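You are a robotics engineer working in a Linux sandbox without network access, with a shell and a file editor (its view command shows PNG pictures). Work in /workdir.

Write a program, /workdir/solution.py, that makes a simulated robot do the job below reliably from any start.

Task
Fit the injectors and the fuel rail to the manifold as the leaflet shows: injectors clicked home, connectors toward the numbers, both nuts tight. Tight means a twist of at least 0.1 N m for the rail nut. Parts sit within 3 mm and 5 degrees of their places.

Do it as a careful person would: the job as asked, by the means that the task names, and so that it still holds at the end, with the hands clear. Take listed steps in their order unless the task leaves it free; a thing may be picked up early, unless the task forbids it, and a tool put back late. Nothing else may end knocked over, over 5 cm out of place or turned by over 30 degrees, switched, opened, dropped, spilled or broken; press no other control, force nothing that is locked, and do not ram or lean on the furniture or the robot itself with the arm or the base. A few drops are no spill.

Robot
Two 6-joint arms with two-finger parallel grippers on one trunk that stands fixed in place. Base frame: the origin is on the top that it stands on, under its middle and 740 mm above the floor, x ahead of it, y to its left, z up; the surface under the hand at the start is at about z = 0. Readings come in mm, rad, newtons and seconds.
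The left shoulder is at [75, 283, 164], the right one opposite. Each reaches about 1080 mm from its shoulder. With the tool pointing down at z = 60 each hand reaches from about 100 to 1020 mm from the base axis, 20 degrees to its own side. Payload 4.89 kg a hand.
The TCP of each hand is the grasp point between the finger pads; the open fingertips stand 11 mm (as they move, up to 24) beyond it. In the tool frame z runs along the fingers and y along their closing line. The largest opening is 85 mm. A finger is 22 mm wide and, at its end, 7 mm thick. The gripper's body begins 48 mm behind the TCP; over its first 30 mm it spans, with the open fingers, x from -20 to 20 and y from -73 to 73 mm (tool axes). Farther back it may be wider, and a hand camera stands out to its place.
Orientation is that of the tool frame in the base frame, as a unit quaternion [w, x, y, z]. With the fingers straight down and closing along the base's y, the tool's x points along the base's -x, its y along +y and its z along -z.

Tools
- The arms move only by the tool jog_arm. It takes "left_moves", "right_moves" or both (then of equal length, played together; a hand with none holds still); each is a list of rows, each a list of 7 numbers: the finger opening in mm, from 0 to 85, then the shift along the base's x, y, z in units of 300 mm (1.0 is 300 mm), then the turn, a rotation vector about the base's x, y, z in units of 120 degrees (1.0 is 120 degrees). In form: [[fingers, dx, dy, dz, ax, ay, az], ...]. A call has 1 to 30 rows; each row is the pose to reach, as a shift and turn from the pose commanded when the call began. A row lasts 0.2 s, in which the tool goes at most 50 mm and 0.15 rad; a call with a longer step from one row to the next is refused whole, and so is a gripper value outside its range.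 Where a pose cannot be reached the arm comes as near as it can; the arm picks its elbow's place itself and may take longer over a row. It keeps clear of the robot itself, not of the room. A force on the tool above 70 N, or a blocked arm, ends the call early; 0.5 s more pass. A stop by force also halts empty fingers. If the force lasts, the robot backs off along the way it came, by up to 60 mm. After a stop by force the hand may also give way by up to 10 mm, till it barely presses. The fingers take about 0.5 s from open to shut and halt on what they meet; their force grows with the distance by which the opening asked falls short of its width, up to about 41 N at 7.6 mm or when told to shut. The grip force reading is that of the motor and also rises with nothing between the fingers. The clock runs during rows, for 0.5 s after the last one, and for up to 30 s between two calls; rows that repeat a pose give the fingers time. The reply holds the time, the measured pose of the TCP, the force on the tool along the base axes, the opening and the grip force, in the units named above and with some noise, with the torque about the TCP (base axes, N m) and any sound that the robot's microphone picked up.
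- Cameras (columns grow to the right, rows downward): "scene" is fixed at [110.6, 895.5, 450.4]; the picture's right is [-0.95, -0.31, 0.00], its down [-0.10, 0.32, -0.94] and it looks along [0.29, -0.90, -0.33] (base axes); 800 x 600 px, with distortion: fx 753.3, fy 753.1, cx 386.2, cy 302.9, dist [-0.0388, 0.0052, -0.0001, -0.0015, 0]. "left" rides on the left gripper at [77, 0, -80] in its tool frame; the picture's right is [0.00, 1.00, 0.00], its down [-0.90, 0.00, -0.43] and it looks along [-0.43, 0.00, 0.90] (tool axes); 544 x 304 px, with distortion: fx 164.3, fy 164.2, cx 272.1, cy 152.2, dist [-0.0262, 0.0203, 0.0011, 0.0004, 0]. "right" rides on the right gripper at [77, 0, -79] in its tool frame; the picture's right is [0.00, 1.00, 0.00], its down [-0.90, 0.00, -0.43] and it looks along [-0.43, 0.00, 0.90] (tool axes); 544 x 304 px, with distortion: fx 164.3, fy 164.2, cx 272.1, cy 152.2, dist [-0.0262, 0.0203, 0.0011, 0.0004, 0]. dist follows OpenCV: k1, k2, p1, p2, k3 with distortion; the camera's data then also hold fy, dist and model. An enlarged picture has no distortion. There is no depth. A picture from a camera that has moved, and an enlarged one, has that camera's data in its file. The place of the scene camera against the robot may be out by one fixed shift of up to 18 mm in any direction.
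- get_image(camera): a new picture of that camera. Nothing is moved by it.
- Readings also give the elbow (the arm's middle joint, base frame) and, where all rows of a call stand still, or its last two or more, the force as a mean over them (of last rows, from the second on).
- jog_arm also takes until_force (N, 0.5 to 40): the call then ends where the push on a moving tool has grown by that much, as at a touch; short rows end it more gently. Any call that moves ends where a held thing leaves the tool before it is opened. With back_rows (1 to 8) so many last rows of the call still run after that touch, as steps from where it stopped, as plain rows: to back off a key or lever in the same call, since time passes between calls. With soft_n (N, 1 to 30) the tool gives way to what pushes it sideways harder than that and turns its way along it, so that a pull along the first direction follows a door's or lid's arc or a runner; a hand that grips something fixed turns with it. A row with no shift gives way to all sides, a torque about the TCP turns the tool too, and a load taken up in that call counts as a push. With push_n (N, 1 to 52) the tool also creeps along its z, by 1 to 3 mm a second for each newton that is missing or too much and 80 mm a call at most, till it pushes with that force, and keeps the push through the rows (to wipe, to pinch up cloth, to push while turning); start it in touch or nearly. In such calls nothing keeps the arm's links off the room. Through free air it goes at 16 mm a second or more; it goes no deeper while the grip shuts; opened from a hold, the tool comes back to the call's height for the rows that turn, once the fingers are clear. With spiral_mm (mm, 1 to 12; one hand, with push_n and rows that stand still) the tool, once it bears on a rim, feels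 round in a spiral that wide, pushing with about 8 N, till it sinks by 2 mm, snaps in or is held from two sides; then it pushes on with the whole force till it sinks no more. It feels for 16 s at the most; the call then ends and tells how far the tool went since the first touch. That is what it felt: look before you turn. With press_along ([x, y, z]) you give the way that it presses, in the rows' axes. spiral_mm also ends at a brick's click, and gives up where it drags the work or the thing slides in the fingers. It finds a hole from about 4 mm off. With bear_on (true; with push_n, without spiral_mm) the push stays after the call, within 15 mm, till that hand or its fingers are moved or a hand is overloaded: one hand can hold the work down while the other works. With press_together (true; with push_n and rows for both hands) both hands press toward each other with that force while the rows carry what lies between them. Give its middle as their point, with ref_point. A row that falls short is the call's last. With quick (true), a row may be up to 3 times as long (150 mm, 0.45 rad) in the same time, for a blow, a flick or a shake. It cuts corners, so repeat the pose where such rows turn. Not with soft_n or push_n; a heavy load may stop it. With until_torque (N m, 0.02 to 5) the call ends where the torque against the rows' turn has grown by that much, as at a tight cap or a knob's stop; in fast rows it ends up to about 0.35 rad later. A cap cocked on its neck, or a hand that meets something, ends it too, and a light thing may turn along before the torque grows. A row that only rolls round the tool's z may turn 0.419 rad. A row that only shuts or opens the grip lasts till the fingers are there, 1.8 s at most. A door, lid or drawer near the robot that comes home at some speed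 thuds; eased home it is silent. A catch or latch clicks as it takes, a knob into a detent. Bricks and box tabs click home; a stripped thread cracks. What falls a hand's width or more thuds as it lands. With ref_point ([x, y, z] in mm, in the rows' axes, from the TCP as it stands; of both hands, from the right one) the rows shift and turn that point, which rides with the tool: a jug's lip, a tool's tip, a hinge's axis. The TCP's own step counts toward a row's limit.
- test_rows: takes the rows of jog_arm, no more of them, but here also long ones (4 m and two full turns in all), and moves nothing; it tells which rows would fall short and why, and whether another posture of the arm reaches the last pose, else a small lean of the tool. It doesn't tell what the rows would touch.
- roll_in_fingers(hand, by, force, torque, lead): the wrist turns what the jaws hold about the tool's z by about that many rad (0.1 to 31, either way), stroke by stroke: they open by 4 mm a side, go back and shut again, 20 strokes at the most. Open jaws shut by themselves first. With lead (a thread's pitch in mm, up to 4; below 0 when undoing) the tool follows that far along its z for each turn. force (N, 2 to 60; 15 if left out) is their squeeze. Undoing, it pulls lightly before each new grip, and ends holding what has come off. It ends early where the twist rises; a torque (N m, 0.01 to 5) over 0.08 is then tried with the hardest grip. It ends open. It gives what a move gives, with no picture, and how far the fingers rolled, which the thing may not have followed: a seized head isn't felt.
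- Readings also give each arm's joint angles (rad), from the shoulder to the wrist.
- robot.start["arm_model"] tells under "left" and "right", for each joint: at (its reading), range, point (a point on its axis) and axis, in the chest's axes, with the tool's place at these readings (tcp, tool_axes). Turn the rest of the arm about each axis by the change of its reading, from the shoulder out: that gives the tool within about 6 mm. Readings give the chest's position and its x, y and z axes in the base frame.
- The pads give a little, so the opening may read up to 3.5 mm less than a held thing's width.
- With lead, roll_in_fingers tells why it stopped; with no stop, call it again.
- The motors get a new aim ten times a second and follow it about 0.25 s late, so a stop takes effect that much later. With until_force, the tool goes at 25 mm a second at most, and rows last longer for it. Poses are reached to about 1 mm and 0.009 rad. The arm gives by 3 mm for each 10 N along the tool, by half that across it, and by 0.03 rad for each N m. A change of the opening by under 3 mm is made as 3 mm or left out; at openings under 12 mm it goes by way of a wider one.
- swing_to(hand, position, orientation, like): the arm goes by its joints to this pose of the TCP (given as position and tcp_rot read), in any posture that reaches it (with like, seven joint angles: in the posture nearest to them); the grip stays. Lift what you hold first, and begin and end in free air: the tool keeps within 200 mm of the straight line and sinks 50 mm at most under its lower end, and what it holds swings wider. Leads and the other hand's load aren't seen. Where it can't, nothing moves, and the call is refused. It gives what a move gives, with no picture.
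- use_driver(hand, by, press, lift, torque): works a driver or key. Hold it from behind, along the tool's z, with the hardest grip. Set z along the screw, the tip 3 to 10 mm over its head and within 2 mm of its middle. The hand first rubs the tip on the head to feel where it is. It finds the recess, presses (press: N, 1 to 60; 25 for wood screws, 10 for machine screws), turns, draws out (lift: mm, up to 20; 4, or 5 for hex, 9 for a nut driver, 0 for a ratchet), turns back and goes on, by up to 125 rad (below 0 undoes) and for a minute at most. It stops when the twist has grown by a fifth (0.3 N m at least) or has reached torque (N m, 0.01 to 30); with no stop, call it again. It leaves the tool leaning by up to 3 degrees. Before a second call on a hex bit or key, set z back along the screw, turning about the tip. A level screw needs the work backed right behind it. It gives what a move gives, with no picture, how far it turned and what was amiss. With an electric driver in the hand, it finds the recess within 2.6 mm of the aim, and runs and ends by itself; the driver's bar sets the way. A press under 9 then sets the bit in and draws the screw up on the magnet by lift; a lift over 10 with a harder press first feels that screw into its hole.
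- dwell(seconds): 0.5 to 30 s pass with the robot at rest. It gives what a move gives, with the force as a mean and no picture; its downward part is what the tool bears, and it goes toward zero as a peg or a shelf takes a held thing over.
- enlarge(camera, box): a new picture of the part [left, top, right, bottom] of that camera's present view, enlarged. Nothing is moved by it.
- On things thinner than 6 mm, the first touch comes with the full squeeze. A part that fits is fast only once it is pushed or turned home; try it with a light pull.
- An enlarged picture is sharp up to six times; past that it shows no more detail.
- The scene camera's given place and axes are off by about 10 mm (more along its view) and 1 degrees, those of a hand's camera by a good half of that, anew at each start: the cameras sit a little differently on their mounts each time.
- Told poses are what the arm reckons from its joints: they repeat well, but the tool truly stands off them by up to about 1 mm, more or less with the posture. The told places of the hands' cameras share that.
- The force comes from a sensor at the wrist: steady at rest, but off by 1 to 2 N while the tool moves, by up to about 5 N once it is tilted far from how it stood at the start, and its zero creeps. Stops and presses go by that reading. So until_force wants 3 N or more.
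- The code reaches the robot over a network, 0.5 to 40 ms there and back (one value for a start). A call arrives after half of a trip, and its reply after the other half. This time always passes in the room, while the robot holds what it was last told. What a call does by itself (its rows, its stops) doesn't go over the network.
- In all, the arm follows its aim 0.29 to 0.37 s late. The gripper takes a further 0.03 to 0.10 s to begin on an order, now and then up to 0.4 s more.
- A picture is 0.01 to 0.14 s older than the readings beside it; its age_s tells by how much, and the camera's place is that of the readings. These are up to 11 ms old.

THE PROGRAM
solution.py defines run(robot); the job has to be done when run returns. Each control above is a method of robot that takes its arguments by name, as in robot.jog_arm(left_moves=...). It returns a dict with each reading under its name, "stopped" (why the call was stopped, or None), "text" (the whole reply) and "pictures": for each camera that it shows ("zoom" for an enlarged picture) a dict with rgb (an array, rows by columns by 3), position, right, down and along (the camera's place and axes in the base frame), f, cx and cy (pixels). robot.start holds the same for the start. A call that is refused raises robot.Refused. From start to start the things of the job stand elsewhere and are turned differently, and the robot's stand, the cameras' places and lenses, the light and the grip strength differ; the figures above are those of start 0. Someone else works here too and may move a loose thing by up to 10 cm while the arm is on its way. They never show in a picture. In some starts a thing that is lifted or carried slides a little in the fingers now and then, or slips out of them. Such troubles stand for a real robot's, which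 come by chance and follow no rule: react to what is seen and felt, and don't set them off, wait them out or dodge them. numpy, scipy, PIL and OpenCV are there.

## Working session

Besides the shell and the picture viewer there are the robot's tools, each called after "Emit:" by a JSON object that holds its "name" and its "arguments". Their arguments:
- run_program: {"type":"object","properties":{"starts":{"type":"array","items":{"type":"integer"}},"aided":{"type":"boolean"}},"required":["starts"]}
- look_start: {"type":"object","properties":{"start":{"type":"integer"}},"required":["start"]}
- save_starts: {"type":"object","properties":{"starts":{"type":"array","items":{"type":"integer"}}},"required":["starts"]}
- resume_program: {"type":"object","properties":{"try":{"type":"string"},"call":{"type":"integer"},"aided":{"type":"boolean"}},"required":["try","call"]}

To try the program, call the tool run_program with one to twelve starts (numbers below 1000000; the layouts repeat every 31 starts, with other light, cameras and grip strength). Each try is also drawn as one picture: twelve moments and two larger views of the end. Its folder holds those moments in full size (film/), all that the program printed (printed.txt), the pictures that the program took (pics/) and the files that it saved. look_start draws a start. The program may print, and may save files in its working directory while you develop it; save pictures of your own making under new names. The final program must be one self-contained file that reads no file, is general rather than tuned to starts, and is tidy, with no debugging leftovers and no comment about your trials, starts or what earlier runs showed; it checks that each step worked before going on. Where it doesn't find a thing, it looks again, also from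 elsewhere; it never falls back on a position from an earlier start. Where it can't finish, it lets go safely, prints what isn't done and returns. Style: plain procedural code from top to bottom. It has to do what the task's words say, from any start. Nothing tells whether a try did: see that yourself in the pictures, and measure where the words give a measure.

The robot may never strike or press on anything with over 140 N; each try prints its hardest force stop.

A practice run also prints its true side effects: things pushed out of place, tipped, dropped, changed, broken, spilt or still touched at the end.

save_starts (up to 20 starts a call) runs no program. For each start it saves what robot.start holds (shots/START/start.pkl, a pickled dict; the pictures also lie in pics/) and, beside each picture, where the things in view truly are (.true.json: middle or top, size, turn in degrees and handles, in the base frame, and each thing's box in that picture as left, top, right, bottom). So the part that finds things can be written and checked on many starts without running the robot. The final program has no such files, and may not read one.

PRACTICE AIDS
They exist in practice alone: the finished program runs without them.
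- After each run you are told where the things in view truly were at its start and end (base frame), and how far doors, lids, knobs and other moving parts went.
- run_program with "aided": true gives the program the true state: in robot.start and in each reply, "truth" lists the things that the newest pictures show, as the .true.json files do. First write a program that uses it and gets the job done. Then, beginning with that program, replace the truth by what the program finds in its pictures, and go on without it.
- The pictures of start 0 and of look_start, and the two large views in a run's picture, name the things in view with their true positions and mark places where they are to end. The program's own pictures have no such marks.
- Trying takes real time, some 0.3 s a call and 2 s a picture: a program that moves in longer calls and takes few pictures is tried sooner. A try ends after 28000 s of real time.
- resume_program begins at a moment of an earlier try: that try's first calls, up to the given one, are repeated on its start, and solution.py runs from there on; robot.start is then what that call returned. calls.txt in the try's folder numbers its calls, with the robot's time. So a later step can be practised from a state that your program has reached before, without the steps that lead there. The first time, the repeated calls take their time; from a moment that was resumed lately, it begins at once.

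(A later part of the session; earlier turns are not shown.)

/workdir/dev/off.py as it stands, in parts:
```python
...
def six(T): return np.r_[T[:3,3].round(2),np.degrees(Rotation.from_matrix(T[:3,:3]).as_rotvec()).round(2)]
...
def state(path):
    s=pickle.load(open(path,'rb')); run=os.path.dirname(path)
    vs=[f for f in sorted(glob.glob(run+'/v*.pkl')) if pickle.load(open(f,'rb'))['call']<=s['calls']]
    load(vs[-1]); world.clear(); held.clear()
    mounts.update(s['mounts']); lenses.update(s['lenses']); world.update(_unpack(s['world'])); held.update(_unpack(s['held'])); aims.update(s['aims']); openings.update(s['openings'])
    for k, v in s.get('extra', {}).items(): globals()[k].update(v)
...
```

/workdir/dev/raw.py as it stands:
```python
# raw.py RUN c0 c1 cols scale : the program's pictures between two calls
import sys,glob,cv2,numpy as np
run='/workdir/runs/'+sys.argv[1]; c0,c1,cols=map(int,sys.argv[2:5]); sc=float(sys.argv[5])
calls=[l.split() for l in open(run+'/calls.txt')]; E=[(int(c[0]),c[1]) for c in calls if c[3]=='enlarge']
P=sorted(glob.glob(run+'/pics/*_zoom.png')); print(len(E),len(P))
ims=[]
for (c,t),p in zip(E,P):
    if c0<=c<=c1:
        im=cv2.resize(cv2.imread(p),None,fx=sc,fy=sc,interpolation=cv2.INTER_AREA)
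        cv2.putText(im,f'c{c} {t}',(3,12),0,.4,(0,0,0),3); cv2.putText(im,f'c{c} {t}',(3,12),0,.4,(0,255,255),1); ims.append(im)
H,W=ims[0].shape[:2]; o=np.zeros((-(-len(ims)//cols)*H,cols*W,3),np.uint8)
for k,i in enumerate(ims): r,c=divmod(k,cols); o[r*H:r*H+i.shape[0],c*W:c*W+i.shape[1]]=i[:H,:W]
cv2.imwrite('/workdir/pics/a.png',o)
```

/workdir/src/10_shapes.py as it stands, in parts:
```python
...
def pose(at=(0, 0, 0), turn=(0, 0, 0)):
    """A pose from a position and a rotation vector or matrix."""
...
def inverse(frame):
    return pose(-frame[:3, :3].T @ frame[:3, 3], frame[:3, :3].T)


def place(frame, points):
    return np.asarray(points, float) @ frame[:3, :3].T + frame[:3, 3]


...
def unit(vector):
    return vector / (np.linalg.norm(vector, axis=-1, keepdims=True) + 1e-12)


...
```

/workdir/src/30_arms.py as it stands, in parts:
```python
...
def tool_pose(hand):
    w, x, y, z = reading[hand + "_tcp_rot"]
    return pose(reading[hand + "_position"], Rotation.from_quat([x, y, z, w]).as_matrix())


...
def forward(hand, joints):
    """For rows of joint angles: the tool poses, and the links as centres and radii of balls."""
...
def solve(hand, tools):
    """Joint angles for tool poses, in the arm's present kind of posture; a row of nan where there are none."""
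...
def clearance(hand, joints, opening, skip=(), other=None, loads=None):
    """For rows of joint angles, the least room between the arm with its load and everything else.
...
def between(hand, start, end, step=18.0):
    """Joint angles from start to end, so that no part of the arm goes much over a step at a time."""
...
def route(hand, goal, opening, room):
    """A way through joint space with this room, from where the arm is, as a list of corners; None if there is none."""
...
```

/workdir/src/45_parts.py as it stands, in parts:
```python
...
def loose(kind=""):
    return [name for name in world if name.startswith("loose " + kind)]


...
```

```bash
cd /workdir && cat src/10_shapes.py src/52_fitting.py
```

```text
"""Fit four injectors, the fuel rail and its two nuts to the manifold.

Things are found by fitting their shapes to the edges in the hand cameras' pictures; the manifold also serves
to calibrate these cameras. All that is found is kept in a model of the table, through which the arms' ways are
planned. Each step checks its own result and is begun anew where it has failed.

Lengths are in mm, angles in rad. A pose is a 4 x 4 matrix in the base frame.
"""
import contextlib
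import functools
import itertools

import cv2
import numpy as np
from scipy import fft
from scipy.ndimage import map_coordinates
from scipy.optimize import least_squares
from scipy.spatial import ConvexHull
from scipy.spatial.transform import Rotation

# ---------------------------------------------------------------- poses


def pose(at=(0, 0, 0), turn=(0, 0, 0)):
    """A pose from a position and a rotation vector or matrix."""
    result = np.eye(4)
    turn = np.asarray(turn, float)
    result[:3, :3] = turn if turn.ndim == 2 else cv2.Rodrigues(turn)[0]
    result[:3, 3] = at
    return result


def inverse(frame):
    return pose(-frame[:3, :3].T @ frame[:3, 3], frame[:3, :3].T)


def place(frame, points):
    return np.asarray(points, float) @ frame[:3, :3].T + frame[:3, 3]


def shifted(frame, by):
    return pose(by) @ frame


def unit(vector):
    return vector / (np.linalg.norm(vector, axis=-1, keepdims=True) + 1e-12)


def turn_between(start, end):
    return Rotation.from_matrix(end[:3, :3] @ start[:3, :3].T).as_rotvec()


def gap(a, b):
    """Distance and angle between two poses."""
    return np.linalg.norm(a[:3, 3] - b[:3, 3]), np.linalg.norm(turn_between(a, b))


def heading(frame):
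    return np.arctan2(frame[1, 0], frame[0, 0])


def level(x, y, yaw, z=0.0):
    return pose((x, y, z), (0, 0, yaw))


# ---------------------------------------------------------------- shapes: lists of convex pieces


def piece(points, cue="any"):
    """A convex piece; its cue tells by what its outline is known in a picture."""
    points = np.asarray(points, float)
    hull = ConvexHull(points)
    edges = []
    for a, others in enumerate(hull.neighbors):
        for corner, b in enumerate(others):
            normal_a, normal_b = hull.equations[a, :3], hull.equations[b, :3]
            if a < b and normal_a @ normal_b < 0.9999:
                edges.append([*points[np.delete(hull.simplices[a], corner)], normal_a, normal_b])
    return {"points": points, "planes": np.unique(hull.equations.round(5), axis=0),
            "edges": np.array(edges), "cue": cue, "solid": True}


def box(xs, ys, zs, cue="any", frame=np.eye(4)):
    return piece(place(frame, list(itertools.product(xs, ys, zs))), cue)


def lathe(profile, cue="any", frame=np.eye(4), sides=20):
    """A round piece about z from pairs of height and radius."""
    angles = np.arange(sides) * 2 * np.pi / sides
    return piece(place(frame, [(r * np.cos(a), r * np.sin(a), z) for z, r in profile for a in angles]), cue)


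def hole(x, y, z, radius, facing=1):
    """The rim of a hole in a level face."""
    rim = lathe([(z - facing, radius), (z, radius)], frame=pose((x, y, 0)))
    edges = rim["edges"][(abs(rim["edges"][:, :2, 2] - z) < 0.1).all(1)]
    edges[:, 2:] = [(0, 0, facing), (0, 0, -facing)]
    return dict(rim, edges=edges, solid=False)


ALONG_X = pose(turn=(0, np.pi / 2, 0))
ALONG_Y = pose(turn=(-np.pi / 2, 0, 0))

# Manifold: the origin is on the table under the middle of the bores, the numbers face along -x.
BORES = (114.0, 38.0, -38.0, -114.0)
BORE_TOP = 52.0
STUDS = ((35.5, 76.0), (35.5, -76.0))
POST_TOP, STUD_TOP = 125.8, 146.6
MANIFOLD = [box((-30.2, 97.5), (-164.2, 164.2), (0, 8.2)), box((61.8, 72.3), (-146.8, 146.8), (8, 68.2))]
for y in BORES:
    MANIFOLD += [box((-15.8, 14), (y - 15.4, y + 15.4), (8, BORE_TOP - 0.4)), hole(0, y, BORE_TOP - 0.4, 8.6),
                 lathe([(14, 19), (82, 19)], frame=shifted(ALONG_X, (0, y, 32)))]
for x, y in STUDS:
    MANIFOLD += [lathe([(8, 9.1), (POST_TOP, 9.1)], frame=pose((x, y, 0))),
                 lathe([(POST_TOP, 3.8), (STUD_TOP, 3.8)], frame=pose((x, y, 0)))]
for x, y in itertools.product((-20.4, 84.4), (-155, 155)):
    MANIFOLD.append(lathe([(8, 5.6), (11.6, 5.6)], frame=pose((x, y, 0)), sides=12))

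# Injector: z runs from the nozzle to the inlet, the connector points along x.
INJECTOR = [lathe([(-38, 4.9), (-36.8, 6), (-19.7, 6)]),
            lathe([(-19.7, 9.5), (-4.2, 9.5)]),
            lathe([(-4.2, 10), (15.5, 10), (19.8, 5.9)], "orange"),
            lathe([(19.8, 5.8), (35, 5.8), (37.5, 4.7)]),
            lathe([(-33, 6.05), (-32.3, 6.7), (-31.5, 6.9), (-30.7, 6.7), (-30, 6.05)], "green"),
            lathe([(29, 5.85), (29.7, 6.6), (30.5, 6.8), (31.3, 6.6), (32, 5.85)], "green"),
            box((-18, 0), (-8, 8), (-5.2, 5.2), "orange", pose((22.1, 0, 9.4), (0, -0.36, 0)))]

# Rail: the origin is under the middle of its cups, the tabs point along x.
RAIL_TOP = 33.2
RAIL_ENDS = np.array([(0, -153.7, 24), (0, 143.3, 24)])
RAIL = [piece([(side * x, y, z) for side in (-1, 1) for y in (-140, 140)
               for x, z in ((7.8, 15), (9, 16.2), (9, 31.8), (7.8, 33))]),
        lathe([(-167.5, 4.4), (-140, 4.4)], "brass", shifted(ALONG_Y, (0, 0, 24)), 10),
        lathe([(140, 6.4), (146.6, 6.4)], "brass", shifted(ALONG_Y, (0, 0, 24)), 10)]
for y in BORES:
    RAIL.append(lathe([(0, 11.5), (15, 11.5)], frame=pose((0, y, 0)), sides=12))
for x, y in STUDS:
    RAIL += [box((8, 48.8), (y - 12, y + 12), (30.5, RAIL_TOP)), hole(x, y, RAIL_TOP, 4.6)]

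# Nut: the origin is under its flange, two corners lie on x.
NUT_TOP = 14.0
NUT = [lathe([(0, 9), (0.8, 9), (2.5, 6.5)], "brass"), lathe([(1, 7.5), (NUT_TOP, 7.5)], sides=6),
       hole(0, 0, NUT_TOP, 4.2), hole(0, 0, 0, 4.2, facing=-1)]

RACK = [box((-60, 60), (-60, 60), (0, 24))] + [hole(x, y, 24, 7.5) for x in (-36, 36) for y in (-36, 36)]

# Leaflet: the origin is under the middle of its front edge; the board leans back along x.
LEAFLET, WIDE_LEAFLET = (
    [piece([(x, y, z) for y in (-half, half) for x, z in ((0, 9), (1, 0), (155, 263), (152, 265))]),
     piece([(x, y, z) for y in (-half, half) for x, z in ((4, 0), (193, 0), (156, 260))], None)] for half in (210, 400))

MAST = [lathe([(0, 54), (100, 54)], sides=12), box((-115, 78), (-29, 29), (95, 127)),
        lathe([(0, 24), (900, 24)], frame=pose((10, 0, 100), (0, -0.27, 0)), sides=8)]


def fingertip(opening):
    """How far the fingertips stand beyond the TCP."""
    return np.sqrt(57.15 ** 2 - (opening / 2 - 6) ** 2) - 32.9


@functools.lru_cache(None)
def gripper_shape(opening):
    """The gripper with its camera, in the tool frame."""
    half, tip = opening / 2, fingertip(opening)
    elbow = np.interp(opening, (0, 30, 85), (62, 68, 72))
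    shape = [box((-20, 20), (-42, 42), (-98, -48)), lathe([(-190, 39), (-98, 39)], sides=10),
             box((-55, 99), (-16, 16), (-125, -81))]
    for side in (-1, 1):
        shape += [box((-11, 11), (side * half, side * (half + 7)), (tip - 38, tip)),
                  box((-8, 8), (side * (half + 7), side * (half + 14)), (tip - 40, tip - 6)),
                  piece([(x, side * y, z) for width, y, z in
                         ((14, half + 1, tip - 39), (14, half + 14, tip - 37), (14, half + 33, tip - 44),
                          (20, elbow, -70), (20, elbow, -90), (20, 8, -80), (20, half + 1, tip - 50))
                         for x in (-width, width)])]
    return shape


def cloud(shape, spacing=9.0):
    """Points along the edges of a shape."""
    points = [np.linspace(start, end, int(np.linalg.norm(end - start) / spacing) + 2)
              for part in shape if part["solid"] for start, end, _, _ in part["edges"]]
    points = np.concatenate(points)
    plain = [part["points"] for part in shape if part["solid"] and len(part["points"]) < 30]
    corners = np.concatenate(plain + [points[:1]])
    return np.vstack([corners, points[np.unique((points / spacing * 1.5).round(), axis=0, return_index=True)[1]]])


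@functools.lru_cache(None)
def gripper_cloud(opening):
    shape = gripper_shape(opening)
    return np.vstack([cloud(shape), cloud(shape[3::3], 4.0)])


def distance_to(shape, frame, points, beyond=60.0):
    """How far points are from a shape at the least; exact enough only where that is less than beyond."""
    parts = [part for part in shape if part["solid"]]
    corners = np.concatenate([part["points"] for part in parts])
    local = place(inverse(frame), points)
    result = np.maximum(corners.min(0) - local, local - corners.max(0)).max(-1)
    near = result < beyond
    if near.any():
        planes = np.concatenate([part["planes"] for part in parts]).astype(np.float32)
        firsts = np.cumsum([0] + [len(part["planes"]) for part in parts[:-1]])
        outside = planes[:, :3] @ local[near].T.astype(np.float32) + planes[:, 3:]
        result[near] = np.min([block.max(0) for block in np.split(outside, firsts[1:])], 0)
    return result


# ---------------------------------------------------------------- fitting a held part

INJECTOR_HEIGHT, RAIL_HEIGHT = 72.0, 96.0
TAB_TOP, THREAD_TOP = 130.0, 137.7
# How far the rail can be off while flat pads hold its sides, and a part while it is in or over its seat.
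BETWEEN_PADS = np.array([0.1, 8, 8, 0.1, 0.003, 0.003])
IN_SEAT = np.array([0.5, 0.5, 8, 0.1, 0.005, 0.15])


def injector_seat(hand, number):
    return manifolds[hand] @ level(0, BORES[number], np.pi, INJECTOR_HEIGHT)


def rail_seat(hand):
    return manifolds[hand] @ level(0, 0, 0, RAIL_HEIGHT)


def nut_seat(hand, number, height=TAB_TOP):
    return manifolds[hand] @ level(*STUDS[number], 0, height)


def both_views(robot, shape, frame, margin, skip=()):
    """Pictures of a part from those hands that see it."""
    views = [snap(robot, hand, enclosure(shape, frame, margin), skip) for hand in HANDS
             if np.linalg.norm(tool_pose(hand)[:3, 3] - frame[:3, 3]) < 400]
    views = [view for view in views if len(outline(shape, frame, view)[0]) > 12]
    if not views:
        raise Trouble("no camera sees the part")
    return views


def measure(robot, hand):
    """Finds with both cameras how the held part lies in the hand; it may have slid, or swung about the pads."""
    shape, before, pads = held[hand][0], load_of(hand), tool_pose(hand) @ pose((0, 0, 15))
    views, spread = both_views(robot, shape, before, 10), BETWEEN_PADS if shape is RAIL else FREE / 4
    guesses = spun(before, (0, -0.4, 0.4) if shape is INJECTOR else (0,))
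    if shape is RAIL:
        guesses = [turned @ pose((0, 0, 24), (0, roll, 0)) @ pose((0, 0, -24))
                   for turned in spun(before, (0, np.pi)) for roll in np.arange(4) * np.pi / 2]
    frame, share = best_fit(shape, guesses, views, spread)
    log('measured', six(inverse(before) @ frame), round(share, 2), truly(shape, frame))
    for swings, enough in (((-0.3, -0.15, -0.06, 0, 0.06, 0.15, 0.3), 0.62), (np.linspace(-3, 3, 31), 0.45)):
        if share < enough or (enough > 0.6 and gap(frame, before)[0] > 2.5):
            guesses = [pads @ pose((0, 0, sink), (0, swing, 0)) @ inverse(pads) @ before
                       for swing in swings for sink in (0, 5)]
            frame, share = best_fit(shape, guesses + [frame], views, spread)
            if shape is INJECTOR:
                frame, share = best_fit(shape, spun(frame, ALL_ROUND), views, spread)
            log('measured anew', six(inverse(before) @ frame), round(share, 2), truly(shape, frame))
    if share < 0.45:
        raise Trouble("the part isn't seen in the hand")
    held[hand] = (shape, inverse(tool_pose(hand)) @ frame)
    if frame[:3, 2] @ before[:3, 2] < np.cos(0.3) or gap(frame, before)[1] > 1:
        raise Trouble("the part has turned in the hand")
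    return frame


def room_beside(hand, tools, other_joints):
    """The room that a hand has at these poses, with the other arm in a posture."""
    joints = solve(hand, tools)
    if np.isnan(joints).any():
        return -np.inf
    return clearance(hand, joints, 30, set(world) - {"mast", "leaflet"}, (other_joints, 60), {}).min()


def give_way(robot, hand, tools):
    """Parks the other arm, unless it stands high and leaves room for these poses of a hand."""
    other = OTHER[hand]
    if tool_pose(other)[2, 3] < 250 or room_beside(hand, tools, joints_of(other)) < 18:
        park(robot, other, max(SWINGS, key=lambda swing: room_beside(hand, tools, parked(swing))))


def offer(robot, hand, seat, height):
    """Holds the part over its seat, where the other hand's camera watches it if it can get there."""
    shape, tool = held[hand][0], seat @ inverse(held[hand][1])
    give_way(robot, hand, [tool, shifted(tool, UP * height)])
    travel(robot, hand, shifted(tool, UP * height))
    directions = [slant(-MIRROR[hand][1] * toward, angle)
                  for angle in (1.0, 0.8) for toward in (1.0, 0.7, 1.3, 0.4, 1.7, 2.1, 2.5)]
    with contextlib.suppress(Trouble):
        move_to_see(robot, OTHER[hand], enclosure(shape, load_of(hand), 4), 300 if shape is RAIL else 220, directions)
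    measure(robot, hand)


def check_seated(robot, name, seat):
    """Looks whether a part that was let go sits in its seat; if so, it no longer counts as loose."""
    shape = world[name][0]
    guesses = [shifted(seat, UP * rise) for rise in (0, 6, 12, 20)] + spun(seat, [np.pi])
    frame, share = best_fit(shape, guesses, both_views(robot, shape, seat, 4, [name]), IN_SEAT)
    log('seated', six(inverse(seat) @ frame), round(share, 2), truly(shape, frame))
    far, turned = gap(frame, seat)
    if share < 0.45 or far > 2.8 or turned > 0.07:
        raise Trouble("the part doesn't sit right")
    del world[name]


def clicked(reply):
    return any(text.startswith("heard") and ("snap" in text or "click" in text) for text in reply["text"].splitlines())


def push(robot, hand, force, **options):
    """Pushes down where the hand is; tells whether something clicked."""
    return clicked(jog(robot, hand, [aims[hand]] * 6, push_n=force, press_along=DOWN.tolist(), **options))


def lower(robot, hand, seat, height, slack):
    """Lowers the held part from a height to within a slack of its seat; tells whether something clicked."""
    carry_to(robot, hand, shifted(seat, UP * height))
    home = clicked(feel_to(robot, hand, shifted(seat, DOWN * 6), 6))
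    log('touch', six(inverse(seat) @ load_of(hand)))
    for options in ({"soft_n": 2}, {"soft_n": 2}, {"spiral_mm": 4}):
        if not home and load_of(hand)[2, 3] > seat[2, 3] + slack:
            home = push(robot, hand, 10, **options)
            log('eased', options, six(inverse(seat) @ load_of(hand)))
    if not home and load_of(hand)[2, 3] > seat[2, 3] + slack:
        raise Trouble("the part doesn't go in")
    return home
```

```bash
cd /workdir && python3 dev/raw.py 054_start310024 219 226 2 1.2 && python3 - <<'EOF'
import cv2,numpy as np
a=cv2.imread('pics/a.png'); b=cv2.resize(cv2.imread('runs/057_start310024/pics/273_right.png'),(a.shape[1]//2,a.shape[0]//2))
a[a.shape[0]//2:a.shape[0]//2+b.shape[0],a.shape[1]//2:a.shape[1]//2+b.shape[1]]=b
cv2.imwrite('pics/a.png',a)
EOF
```

```text
127 127
```

View /workdir/pics/a.png

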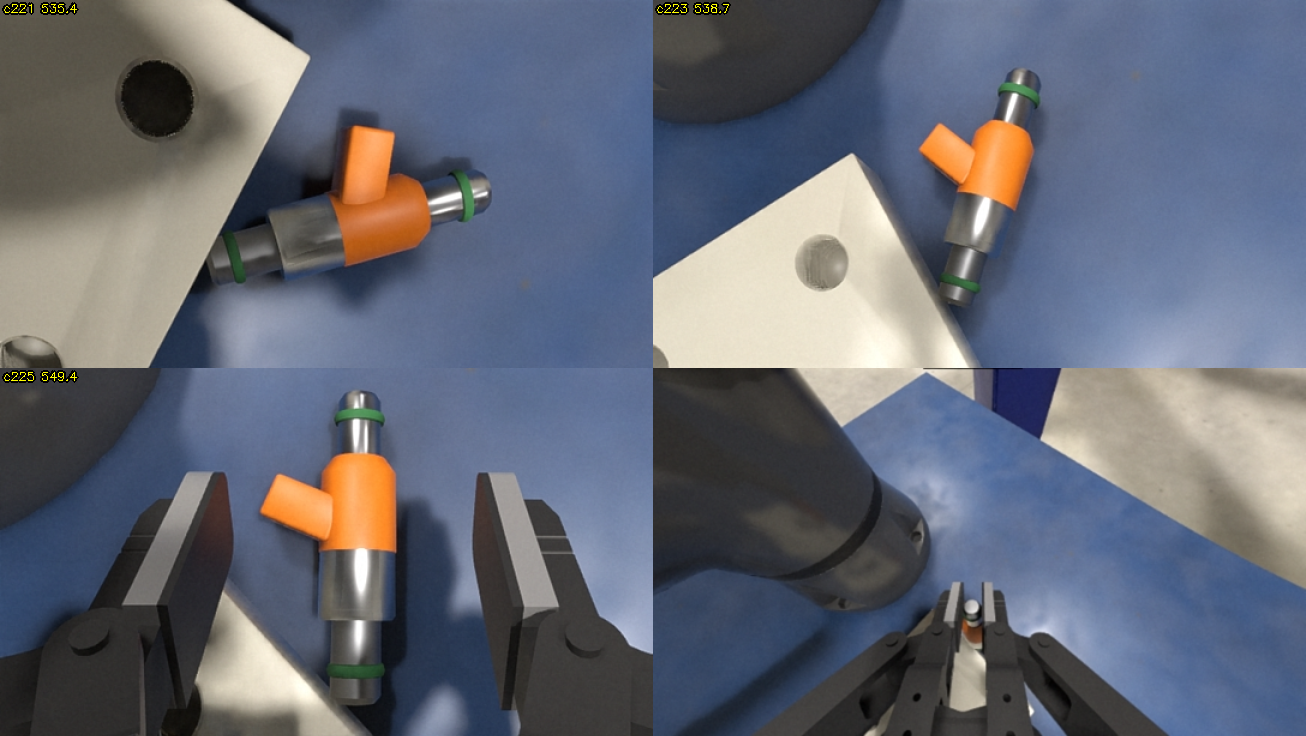

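```bash
cd /workdir && grep -A12 "survey" runs/055_start310024/log.txt | head -16 | cut -c1-160; diff <(head -60 runs/054_start310024/calls.txt) <(head -60 runs/055_start310024/calls.txt) | head -8; cat dev/off.py | head -40; ls runs/055_start310024/*.pkl | grep state; ls runs/056_start310024/film
```

```text
[c56 t112 r99] survey 
   mast [0. 0. 0. 0. 0. 0.]  
   manifold [235.71  80.72   0.     0.     0.     0.01]  
   leaflet [424.54 157.12   0.     0.     0.    -4.54]  
   rack [235.11 370.46   0.     0.     0.    -0.09]  
   loose rail 0 [ 434.26 -308.81    0.      0.      0.    -18.76] T-me [ 0.1 -1.1  0. ] yaw -109.0 tilt 0/0 
   loose injector 1 [373.3  146.45  13.44  92.23  -3.34 -13.84] T-me [-1.1 -0.1 -3.6] yaw -5.0 tilt 90/92 
   loose injector 2 [181.75 128.19  13.63  36.87  96.73  96.47] T-me [-1.1  1.6 -2.9] yaw 161.0 tilt 84/87 
   loose injector 3 [ 79.08 158.51  12.13  73.53  58.5   52.08] T-me [-1.2 -0.1 -2.5] yaw 70.0 tilt 90/90 
   loose injector 4 [ 682.28 -105.81   13.    -64.16   72.42  -64.16] T-me [-303.3  257.8   -3.2] yaw -5.0 tilt 90/90 
   loose injector 5 [ 200.13  460.69   12.59   49.6  -100.91 -106.22] T-me [-115.2 -290.9   -2.6] yaw 70.0 tilt 90/90 
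   loose injector 6 [ 698.09 -230.17   13.25  -33.75  -96.04  -83.84] T-me [-315.2  376.3   -9.9] yaw -5.0 tilt 90/90 
   loose nut 7 [ 406.15 -134.9     0.      0.      0.      0.  ] T-me [-1.2 -2.1  0. ] yaw -27.0 tilt 0/0 
4,16c4,16
< 4 7.3 s jog_arm
< 5 7.3 s enlarge
< 6 11.6 s jog_arm
< 7 15.8 s jog_arm
< 8 15.8 s enlarge
< 9 19.2 s jog_arm
< 10 19.2 s enlarge
import sys, glob, pickle, os
exec(''.join(open(f).read() for f in sorted(glob.glob('/workdir/src/[0-9]*.py'))))
np.set_printoptions(suppress=True,linewidth=200,precision=2)
def _unpack(things): return {k: (globals()[s] if isinstance(s, str) else s, T) for k, (s, T) in things.items()}
def load(f, skip=(), state=True):
    z=pickle.load(open(f,'rb'))
    if state:
        mounts.update(z['mounts']); reading.clear(); reading.update(z['reading']); world.clear(); world.update(_unpack(z['world'])); held.clear(); held.update(_unpack(z['held']))
    if skip=='all': skip=list(world)
    if skip=='loose': skip=[n for n in world if n.startswith('loose') or n in('rail','rack')]
    cover=cover_of(skip)
    v=make_view(z['picture'],z['hand'],cover); v['rgb']=z['picture']['rgb']; v['z']=z; v['file']=f
    return v
def overlay(v,items,sc=2,label=None):
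    im=cv2.resize(v['rgb'][:,:,::-1],None,fx=sc,fy=sc,interpolation=cv2.INTER_CUBIC)
    for shape,T in items:
        try: P,px,n,c=outline(shape,T,v); o,w=seek_edges(v,px,n,c,2)
        except Exception as e: continue
        for p,oo,ww in zip(px,o,w):
            cv2.circle(im,tuple(((p+.5)*sc*16-8).round().astype(int)),int(10*sc),(0,255,0) if ww>.5 and abs(oo)<1.3 else (0,0,255),-1,cv2.LINE_AA,4)
    if label: cv2.putText(im,label,(4,14),cv2.FONT_HERSHEY_SIMPLEX,.45,(0,0,0),3); cv2.putText(im,label,(4,14),cv2.FONT_HERSHEY_SIMPLEX,.45,(0,255,255),1)
    return im
def sheet(ims,cols,out='pics/a.png'):
    H=max(i.shape[0] for i in ims); W=max(i.shape[1] for i in ims); rows=(len(ims)+cols-1)//cols
    o=np.zeros((rows*H,cols*W,3),np.uint8)
    for k,i in enumerate(ims):
        r,c=divmod(k,cols); o[r*H:r*H+i.shape[0],c*W:c*W+i.shape[1]]=i
    cv2.imwrite('/workdir/'+out,o)
def six(T): return np.r_[T[:3,3].round(2),np.degrees(Rotation.from_matrix(T[:3,:3]).as_rotvec()).round(2)]
def fits(run):
    out=[]
    with open(run+'/fits.pkl','rb') as f:
        while True:
            try: out.append(pickle.load(f))
            except EOFError: return out
def state(path):
    s=pickle.load(open(path,'rb')); run=os.path.dirname(path)
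    vs=[f for f in sorted(glob.glob(run+'/v*.pkl')) if pickle.load(open(f,'rb'))['call']<=s['calls']]
    load(vs[-1]); world.clear(); held.clear()
    mounts.update(s['mounts']); lenses.update(s['lenses']); world.update(_unpack(s['world'])); held.update(_unpack(s['held'])); aims.update(s['aims']); openings.update(s['openings'])
runs/055_start310024/state0056.pkl
runs/055_start310024/state0091.pkl
runs/055_start310024/state0128.pkl
runs/055_start310024/state0165.pkl
runs/055_start310024/state0177.pkl
runs/055_start310024/state0185.pkl
runs/055_start310024/state0191.pkl
runs/055_start310024/state0216.pkl
runs/055_start310024/state0228.pkl
runs/055_start310024/state0232.pkl
runs/055_start310024/state0271.pkl
runs/055_start310024/state0308.pkl
runs/055_start310024/state0330.pkl
runs/055_start310024/state0375.pkl
runs/055_start310024/state0417.pkl
runs/055_start310024/state0427.pkl
runs/055_start310024/state0435.pkl
00_0s.png
01_29s.png
02_48s.png
03_80s.png
04_112s.png
05_162s.png
06_197s.png
07_251s.png
08_315s.png
09_417s.png
10_498s.png
11_571s.png
```

```bash
cd /workdir && cat > dev/t42.py <<'EOF'
exec(open('/workdir/dev/off.py').read())
state('/workdir/runs/055_start310024/state0232.pkl')
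print({k:six(v[1]) for k,v in world.items()})
for n in loose('injector'): del world[n]
reading.update({'left_position':[357.1,255.5,481.1],'left_tcp_rot':[0,0.05,0.999,0],'left_opening':60,'left_joint angles':[0.099,-0.351,0,1.501,1.15,1.571,0],
 'right_position':[214.2,448.3,101.3],'right_tcp_rot':[-0.354,0.376,0.844,0.145],'right_opening':13.6,'right_joint angles':[1.051,0.913,0,1.129,2.318,0.826,1.997]})
aims['right']=tool_pose('right')
T=tool_pose('right'); print(T)
# load: level, inlet ring between the pads
pads=place(T,(0,0,19)); y=T[:3,1]; z=unit(np.cross(y,UP)); z=z*np.sign(z@T[:3,2])
F=pose(pads-32*z,np.stack([np.cross(UP,z),UP,z],1))
held['right']=(INJECTOR,inverse(T)@F)
goal=pose((591.5,-157,64),Rotation.from_quat([0.652,0.656,0.271,-0.268]).as_matrix())
j=solve('right',goal)[0]; print(j)
for room in (15,8):
    c=route('right',j,14,room); print(room,c)
    if c:
        way=np.concatenate([between('right',a,b,40) for a,b in zip(c,c[1:])])
        only=set(world)-{'leaflet'}
        for q,t,r in zip(way,forward('right',way)[0],clearance('right',way,14,only)): print(q,t[:3,3],round(r,1))
        break
EOF
python3 dev/t42.py
```

```text
{'mast': array([0., 0., 0., 0., 0., 0.]), 'manifold': array([235.71,  80.72,   0.  ,   0.  ,   0.  ,   0.01]), 'leaflet': array([424.54, 157.12,   0.  ,   0.  ,   0.  ,  -4.54]), 'rack': array([235.11, 370.46,   0.  ,   0.  ,   0.  ,  -0.09]), 'loose rail 0': array([ 434.26, -308.81,    0.  ,    0.  ,    0.  ,  -18.76]), 'loose nut 7': array([ 406.15, -134.9 ,    0.  ,    0.  ,    0.  ,    0.  ]), 'loose nut 8': array([  18.77, -101.21,    0.  ,    0.  ,    0.  ,    0.  ]), 'injector 1': array([ 235.7 ,  194.72,   72.  ,   -0.  ,   -0.  , -179.99]), 'injector 4': array([ 235.91,  -33.56,   72.  ,   -0.  ,   -0.  , -179.98]), 'injector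 2': array([ 235.7 ,  118.72,   72.  ,   -0.  ,   -0.  , -179.99]), 'loose injector 13': array([ 200.27,  461.71,    9.86,   45.42, -101.62, -106.13])}
[[ -0.47   0.74  -0.49 214.2 ]
 [  0.53   0.68   0.51 448.3 ]
 [  0.71  -0.02  -0.71 101.3 ]
 [  0.     0.     0.     1.  ]]
[-0.08  0.43  2.04  2.39  0.79  1.45]
15 [array([1.05, 0.91, 1.13, 2.32, 0.83, 2.  ]), array([0.89, 0.79, 1.16, 2.64, 0.8 , 1.8 ]), array([0.03, 0.39, 1.32, 2.25, 0.61, 1.74]), array([0.09, 0.3 , 1.57, 2.04, 0.73, 1.83]), array([-0.08,  0.13,  1.79,  1.84,  0.79,  1.45]), array([-0.08,  0.2 ,  1.9 ,  2.02,  0.79,  1.45]), array([-0.08,  0.3 ,  1.98,  2.21,  0.79,  1.45]), array([-0.08,  0.43,  2.04,  2.39,  0.79,  1.45])]
[1.05 0.91 1.13 2.32 0.83 2.  ] [213.75 448.67 101.94] 20.0
[1.02 0.89 1.13 2.37 0.82 1.96] [240.22 450.09 124.85] 20.0
[1.   0.87 1.14 2.42 0.82 1.93] [266.34 449.84 148.27] 20.0
[0.97 0.85 1.14 2.48 0.81 1.9 ] [291.97 447.92 172.14] 20.0
[0.94 0.83 1.15 2.53 0.81 1.86] [317.01 444.36 196.38] 20.0
[0.91 0.81 1.16 2.58 0.8  1.83] [341.35 439.19 220.93] 20.0
[0.89 0.79 1.16 2.64 0.8  1.8 ] [364.88 432.43 245.72] 20.0
[0.89 0.79 1.16 2.64 0.8  1.8 ] [364.88 432.43 245.72] 20.0
[0.84 0.77 1.17 2.61 0.79 1.79] [399.55 413.27 257.09] 20.0
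[0.79 0.75 1.18 2.59 0.78 1.79] [432.96 392.59 268.36] 20.0
[0.74 0.72 1.19 2.57 0.77 1.79] [465.04 370.47 279.54] 20.0
[0.69 0.7  1.2  2.55 0.75 1.78] [495.72 347.   290.62] 20.0
[0.65 0.68 1.21 2.53 0.74 1.78] [524.96 322.27 301.6 ] 20.0
[0.6  0.66 1.21 2.51 0.73 1.78] [552.69 296.38 312.47] 20.0
[0.55 0.64 1.22 2.49 0.72 1.77] [578.87 269.43 323.22] 20.0
[0.5  0.61 1.23 2.47 0.71 1.77] [603.46 241.5  333.86] 20.0
[0.46 0.59 1.24 2.44 0.7  1.77] [626.43 212.71 344.37] 20.0
[0.41 0.57 1.25 2.42 0.69 1.76] [647.74 183.15 354.76] 20.0
[0.36 0.55 1.26 2.4  0.68 1.76] [667.39 152.92 365.03] 20.0
[0.31 0.52 1.27 2.38 0.67 1.76] [685.35 122.11 375.16] 20.0
[0.27 0.5  1.28 2.36 0.66 1.76] [701.62  90.84 385.16] 20.0
[0.22 0.48 1.29 2.34 0.65 1.75] [716.2   59.2  395.02] 20.0
[0.17 0.46 1.3  2.32 0.64 1.75] [729.09  27.28 404.74] 20.0
[0.12 0.43 1.31 2.3  0.63 1.75] [740.29  -4.81 414.32] 20.0
[0.07 0.41 1.31 2.27 0.62 1.74] [749.83 -36.98 423.74] 20.0
[0.03 0.39 1.32 2.25 0.61 1.74] [757.73 -69.15 433.02] 20.0
[0.03 0.39 1.32 2.25 0.61 1.74] [757.73 -69.15 433.02] 20.0
[0.04 0.37 1.37 2.21 0.64 1.76] [741.01 -64.5  408.59] 20.0
[0.05 0.35 1.42 2.17 0.66 1.78] [722.41 -60.42 384.3 ] 20.0
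[0.06 0.33 1.47 2.13 0.69 1.8 ] [701.97 -56.96 360.31] 20.0
[0.08 0.32 1.52 2.08 0.71 1.82] [679.75 -54.18 336.76] 20.0
[0.09 0.3  1.57 2.04 0.73 1.83] [655.8  -52.15 313.79] 20.0
[0.09 0.3  1.57 2.04 0.73 1.83] [655.8  -52.15 313.79] 20.0
[0.05 0.26 1.61 2.   0.74 1.76] [645.81 -75.39 305.99] 20.0
[0.02 0.23 1.66 1.96 0.76 1.68] [634.28 -97.59 298.08] 20.0
[-0.01  0.19  1.7   1.92  0.77  1.61] [ 621.32 -118.65  290.1 ] 20.0
[-0.05  0.16  1.75  1.88  0.78  1.53] [ 607.02 -138.48  282.06] 20.0
[-0.08  0.13  1.79  1.84  0.79  1.45] [ 591.5 -157.   274. ] 20.0
[-0.08  0.13  1.79  1.84  0.79  1.45] [ 591.5 -157.   274. ] 20.0
[-0.08  0.16  1.84  1.93  0.79  1.45] [ 593.03 -157.12  238.58] 20.0
[-0.08  0.2   1.9   2.02  0.79  1.45] [ 591.5 -157.   204. ] 20.0
[-0.08  0.2   1.9   2.02  0.79  1.45] [ 591.5 -157.   204. ] 20.0
[-0.08  0.25  1.94  2.12  0.79  1.45] [ 593.01 -157.12  168.56] 20.0
[-0.08  0.3   1.98  2.21  0.79  1.45] [ 591.5 -157.   134. ] 20.0
[-0.08  0.3   1.98  2.21  0.79  1.45] [ 591.5 -157.   134. ] 20.0
[-0.08  0.37  2.01  2.3   0.79  1.45] [ 592.98 -157.12   98.65] 20.0
[-0.08  0.43  2.04  2.39  0.79  1.45] [ 591.5 -157.    64. ] 20.0
```

```bash
cd /workdir && for f in runs/0[3-5]*/log.txt; do grep -H -E "\] grip .* (26|19)$" $f | while IFS= read -r l; do echo "$l" | cut -c6-150; c=$(echo "$l" | sed -E 's/.*:\[c([0-9]+) .*/\1/'); awk -F'[c ]' -v a=$c '/^\[c/ && $2>a && $2<=a+22' $f | grep -E "measured|TROUBLE" | head -4 | cut -c1-170 | sed 's/^/      /'; done; done 2>/dev/null | head -120; echo; cat runs/0[3-5]*/log.txt | grep -cE "\] grip .* (32|25)$"
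```

```text
036_start10/log.txt:[c213 t431 r460] grip right -0.7 9.5 [ -1.22 -16.7   32.1  -66.43  71.46  66.04] 26
      [c221 t449 r474] TROUBLE the fourth injector the injector can't be passed on as it is held
      [c235 t470 r499] measured [ 0.38 -0.8  -0.14 -0.6  -0.24 -0.68] 0.67 T-me [ 0.3 -0.3 -1. ] yaw 7.0 tilt 63/64
036_start13/log.txt:[c125 t284 r281] grip left -0.7 10.6 [ -1.74  18.07  36.67  84.32 -76.6   65.37] 26
      [c133 t301 r296] TROUBLE the first injector the injector can't be passed on as it is held
036_start14/log.txt:[c61 t172 r227] grip right 0.1 12.2 [  6.01  15.63  32.06  84.62  58.26 -84.43] 26
      [c69 t194 r245] TROUBLE the first injector the injector can't be passed on as it is held
036_start5/log.txt:[c123 t291 r318] grip left -0.7 16.5 [   0.91  -14.41   52.9   -97.79 -104.12  -39.6 ] 26
      [c126 t300 r324] TROUBLE the first injector the loose injector 10 isn't gripped
036_start5/log.txt:[c154 t394 r454] grip left -0.7 9.4 [-15.23  -0.71  38.93  -2.67 114.42   1.72] 26
      [c162 t418 r471] TROUBLE the first injector the injector can't be passed on as it is held
036_start6/log.txt:[c83 t203 r248] grip right 0.1 10.3 [ -0.73  16.73  32.01  67.45  70.47 -67.42] 26
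      [c91 t222 r263] TROUBLE the first injector the injector can't be passed on as it is held
036_start8/log.txt:[c88 t196 r207] grip left -0.7 9.6 [ -2.08  16.61  32.32  75.37 -66.52  73.94] 26
      [c96 t216 r224] TROUBLE the first injector the injector can't be passed on as it is held
      [c110 t241 r252] measured [-0.28 -0.34  0.62  0.48  0.68  1.66] 0.76 T-me [-0.3 -1.  -0.8] yaw -1.0 tilt 29/29
039_start31/log.txt:[c59 t148 r297] grip right -0.7 11.2 [  1.74  18.2   27.84  56.22 -61.86  70.45] 26
      [c67 t165 r309] TROUBLE the first injector the injector can't be passed on as it is held
039_start32/log.txt:[c61 t170 r411] grip left -0.7 9.6 [ -1.26  16.7   32.19  72.95 -67.66  72.11] 26
      [c69 t194 r426] TROUBLE the first injector the injector can't be passed on as it is held
039_start34/log.txt:[c58 t167 r424] grip left -0.7 10.5 [ -1.39  16.17  36.14  83.76 -76.86  65.07] 26
      [c66 t190 r438] TROUBLE the first injector the injector can't be passed on as it is held
      [c80 t215 r465] measured [-0.24 -0.43 -0.19  0.84  0.1  -2.47] 0.77 T-me [ 0.4 -0.9 -0.1] yaw -4.0 tilt 29/29
039_start35/log.txt:[c129 t318 r515] grip right -2.2 11.3 [ -5.58  17.9   32.14  56.66  76.91 -56.15] 26
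      [c137 t340 r530] TROUBLE the third injector the injector can't be passed on as it is held
039_start37/log.txt:[c96 t230 r383] grip right 0.1 10.9 [ -1.36  16.69  32.2   66.32  71.95 -65.53] 26
      [c104 t249 r396] TROUBLE the second injector the injector can't be passed on as it is held
      [c115 t274 r418] TROUBLE the second injector the loose injector 4 isn't gripped
041_start5/log.txt:[c368 t908 r548] grip right -0.7 18.4 [  -1.61  -15.42   53.95 -107.3   -96.66  -43.55] 19
      [c371 t916 r552] TROUBLE the fourth injector the loose injector 384 isn't gripped
      [c385 t970 r594] TROUBLE the fourth injector there is no room to grip the loose injector 384
041_start5/log.txt:[c581 t1534 r979] grip left -0.7 20.7 [   8.91   17.38   48.66   63.93 -104.66   37.95] 19
      [c584 t1541 r983] TROUBLE the fourth injector the loose injector 396 isn't gripped
      [c598 t1592 r1021] TROUBLE the fourth injector there is no room to grip the loose injector 396
043_start5/log.txt:[c305 t746 r99] grip right -0.7 9.5 [ -2.6  -16.54  32.08 -76.03 -65.01 -75.67] 26
      [c313 t767 r111] TROUBLE the fourth injector the injector can't be passed on as it is held
044_start43/log.txt:[c200 t431 r478] grip left -0.7 10.4 [ -1.55  18.13  27.48  61.97 -56.91  79.27] 26
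      [c208 t447 r490] TROUBLE the fourth injector the injector can't be passed on as it is held
044_start45/log.txt:[c183 t430 r571] grip left -0.7 12.3 [  1.63  14.29  40.58  96.71  87.74 -55.71] 26
      [c191 t452 r588] TROUBLE the fourth injector the injector can't be passed on as it is held
044_start47/log.txt:[c155 t336 r382] grip left -0.7 9.6 [ -1.81 -16.65  32.1  -74.1  -66.47 -73.66] 26
      [c163 t355 r394] TROUBLE the third injector the injector can't be passed on as it is held
      [c174 t373 r409] TROUBLE the third injector the part has slipped out of the left hand
044_start47/log.txt:[c206 t499 r618] grip right 0.1 13.2 [ -1.62  18.14  41.94  94.43 -86.37  56.04] 26
      [c211 t513 r628] TROUBLE the third injector the part has slipped out of the right hand
044_start48/log.txt:[c89 t193 r261] grip right -0.7 10.6 [ -5.1  -18.04  32.1  -57.75  76.24  57.37] 26
      [c97 t213 r277] TROUBLE the first injector the injector can't be passed on as it is held
044_start62/log.txt:[c59 t147 r279] grip right -0.7 11.5 [  3.52  17.93  27.83  52.53 -63.85  65.88] 26
      [c67 t164 r289] TROUBLE the first injector the injector can't be passed on as it is held
044_start68/log.txt:[c92 t213 r313] grip right 0.1 10.3 [ -1.05  16.71  32.19  67.09  71.44 -66.33] 26
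      [c100 t230 r325] TROUBLE the second injector the injector can't be passed on as it is held
051_start100/log.txt:[c78 t198 r356] grip left -0.7 11.5 [  2.66  20.58  32.04  74.74  65.73 -74.63] 26
      [c86 t216 r372] TROUBLE the first injector the injector can't be passed on as it is held
051_start93/log.txt:[c60 t156 r340] grip right -0.7 11.3 [  1.76  18.16  27.67  55.81 -61.48  70.59] 26
      [c68 t174 r356] TROUBLE the first injector the injector can't be passed on as it is held
051_start94/log.txt:[c62 t176 r479] grip left -0.7 9.6 [ -1.37  16.69  32.14  73.1  -67.34  72.48] 26
      [c70 t202 r499] TROUBLE the first injector the injector can't be passed on as it is held
051_start96/log.txt:[c62 t181 r499] grip left -0.7 10.3 [ -1.46  16.12  36.29  84.37 -77.06  64.94] 26
      [c70 t206 r518] TROUBLE the first injector the injector can't be passed on as it is held
      [c84 t232 r552] measured [-0.1  -0.21  0.56  0.43  0.32  1.71] 0.72 T-me [-0.6 -0.6 -0.1] yaw -1.0 tilt 29/29
051_start97/log.txt:[c115 t290 r694] grip right -2.2 11.8 [ -1.72  18.05  36.78  84.55 -76.87  65.12] 26
      [c124 t318 r712] TROUBLE the second injector the injector can't be passed on as it is held
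051_start99/log.txt:[c95 t223 r431] grip right 0.1 10.3 [ -1.27  16.7   32.23  66.61  71.88 -65.71] 26
      [c103 t242 r445] TROUBLE the second injector the injector can't be passed on as it is held
052_start105/log.txt:[c156 t374 r680] grip right -2.2 10.7 [ -1.51 -16.13  36.26 -84.41 -76.9  -65.09] 26
      [c164 t398 r695] TROUBLE the third injector the injector can't be passed on as it is held
      [c175 t422 r721] TROUBLE the third injector the part has slipped out of the right hand
052_start105/log.txt:[c241 t564 r844] grip left -0.7 10.4 [ -1.68  18.1   27.43  62.13 -56.62  79.69] 26
      [c249 t580 r855] TROUBLE the fourth injector the injector can't be passed on as it is held
052_start107/log.txt:[c62 t158 r312] grip right 0.1 12.4 [  6.59  17.55  32.04  84.24  58.44 -84.13] 26
      [c70 t180 r328] TROUBLE the first injector the injector can't be passed on as it is held
052_start108/log.txt:[c189 t412 r567] grip left -0.7 13.2 [  1.73  18.67  32.22  73.63  67.27 -72.91] 19
      [c197 t431 r580] TROUBLE the fourth injector the injector can't be passed on as it is held
      [c211 t455 r607] measured [ 0.15  0.26 -0.18  0.24 -0.59  2.95] 0.66 T-me [ 0.   0.4 -0.8] yaw 128.0 tilt 63/64
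052_start109/log.txt:[c175 t416 r667] grip right 0.1 13.2 [ -2.1   18.06  41.99  95.93 -85.41  56.75] 26
      [c183 t438 r681] TROUBLE the fourth injector the injector can't be passed on as it is held
052_start136/log.txt:[c174 t397 r553] grip left -0.7 10.4 [ -1.67  18.1   27.41  62.06 -56.61  79.67] 26
      [c182 t414 r564] TROUBLE the fourth injector the injector can't be passed on as it is held
052_start138/log.txt:[c62 t177 r328] grip right 0.1 12.4 [  6.68  17.52  32.06  84.5   58.32 -84.33] 26
      [c70 t198 r342] TROUBLE the first injector the injector can't be passed on as it is held
055_start310024/log.txt:[c261 t673 r591] grip right 0.1 22.6 [ -4.71  19.11  21.62  55.62 -43.71  92.42] 19
      [c271 t691 r604] TROUBLE the fourth injector the injector can't be passed on as it is held
055_start55/log.txt:[c225 t522 r467] grip left -0.7 14.0 [ -9.38  20.17  32.07  87.35 -55.79  87.15] 26
      [c233 t539 r477] TROUBLE the fourth injector the injector can't be passed on as it is held
055_start86/log.txt:[c186 t426 r393] grip right 0.1 11.6 [ -1.64  18.11  27.45  62.1  -56.74  79.53] 26
      [c191 t436 r399] TROUBLE the fourth injector the part has slipped out of the right hand

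307
```

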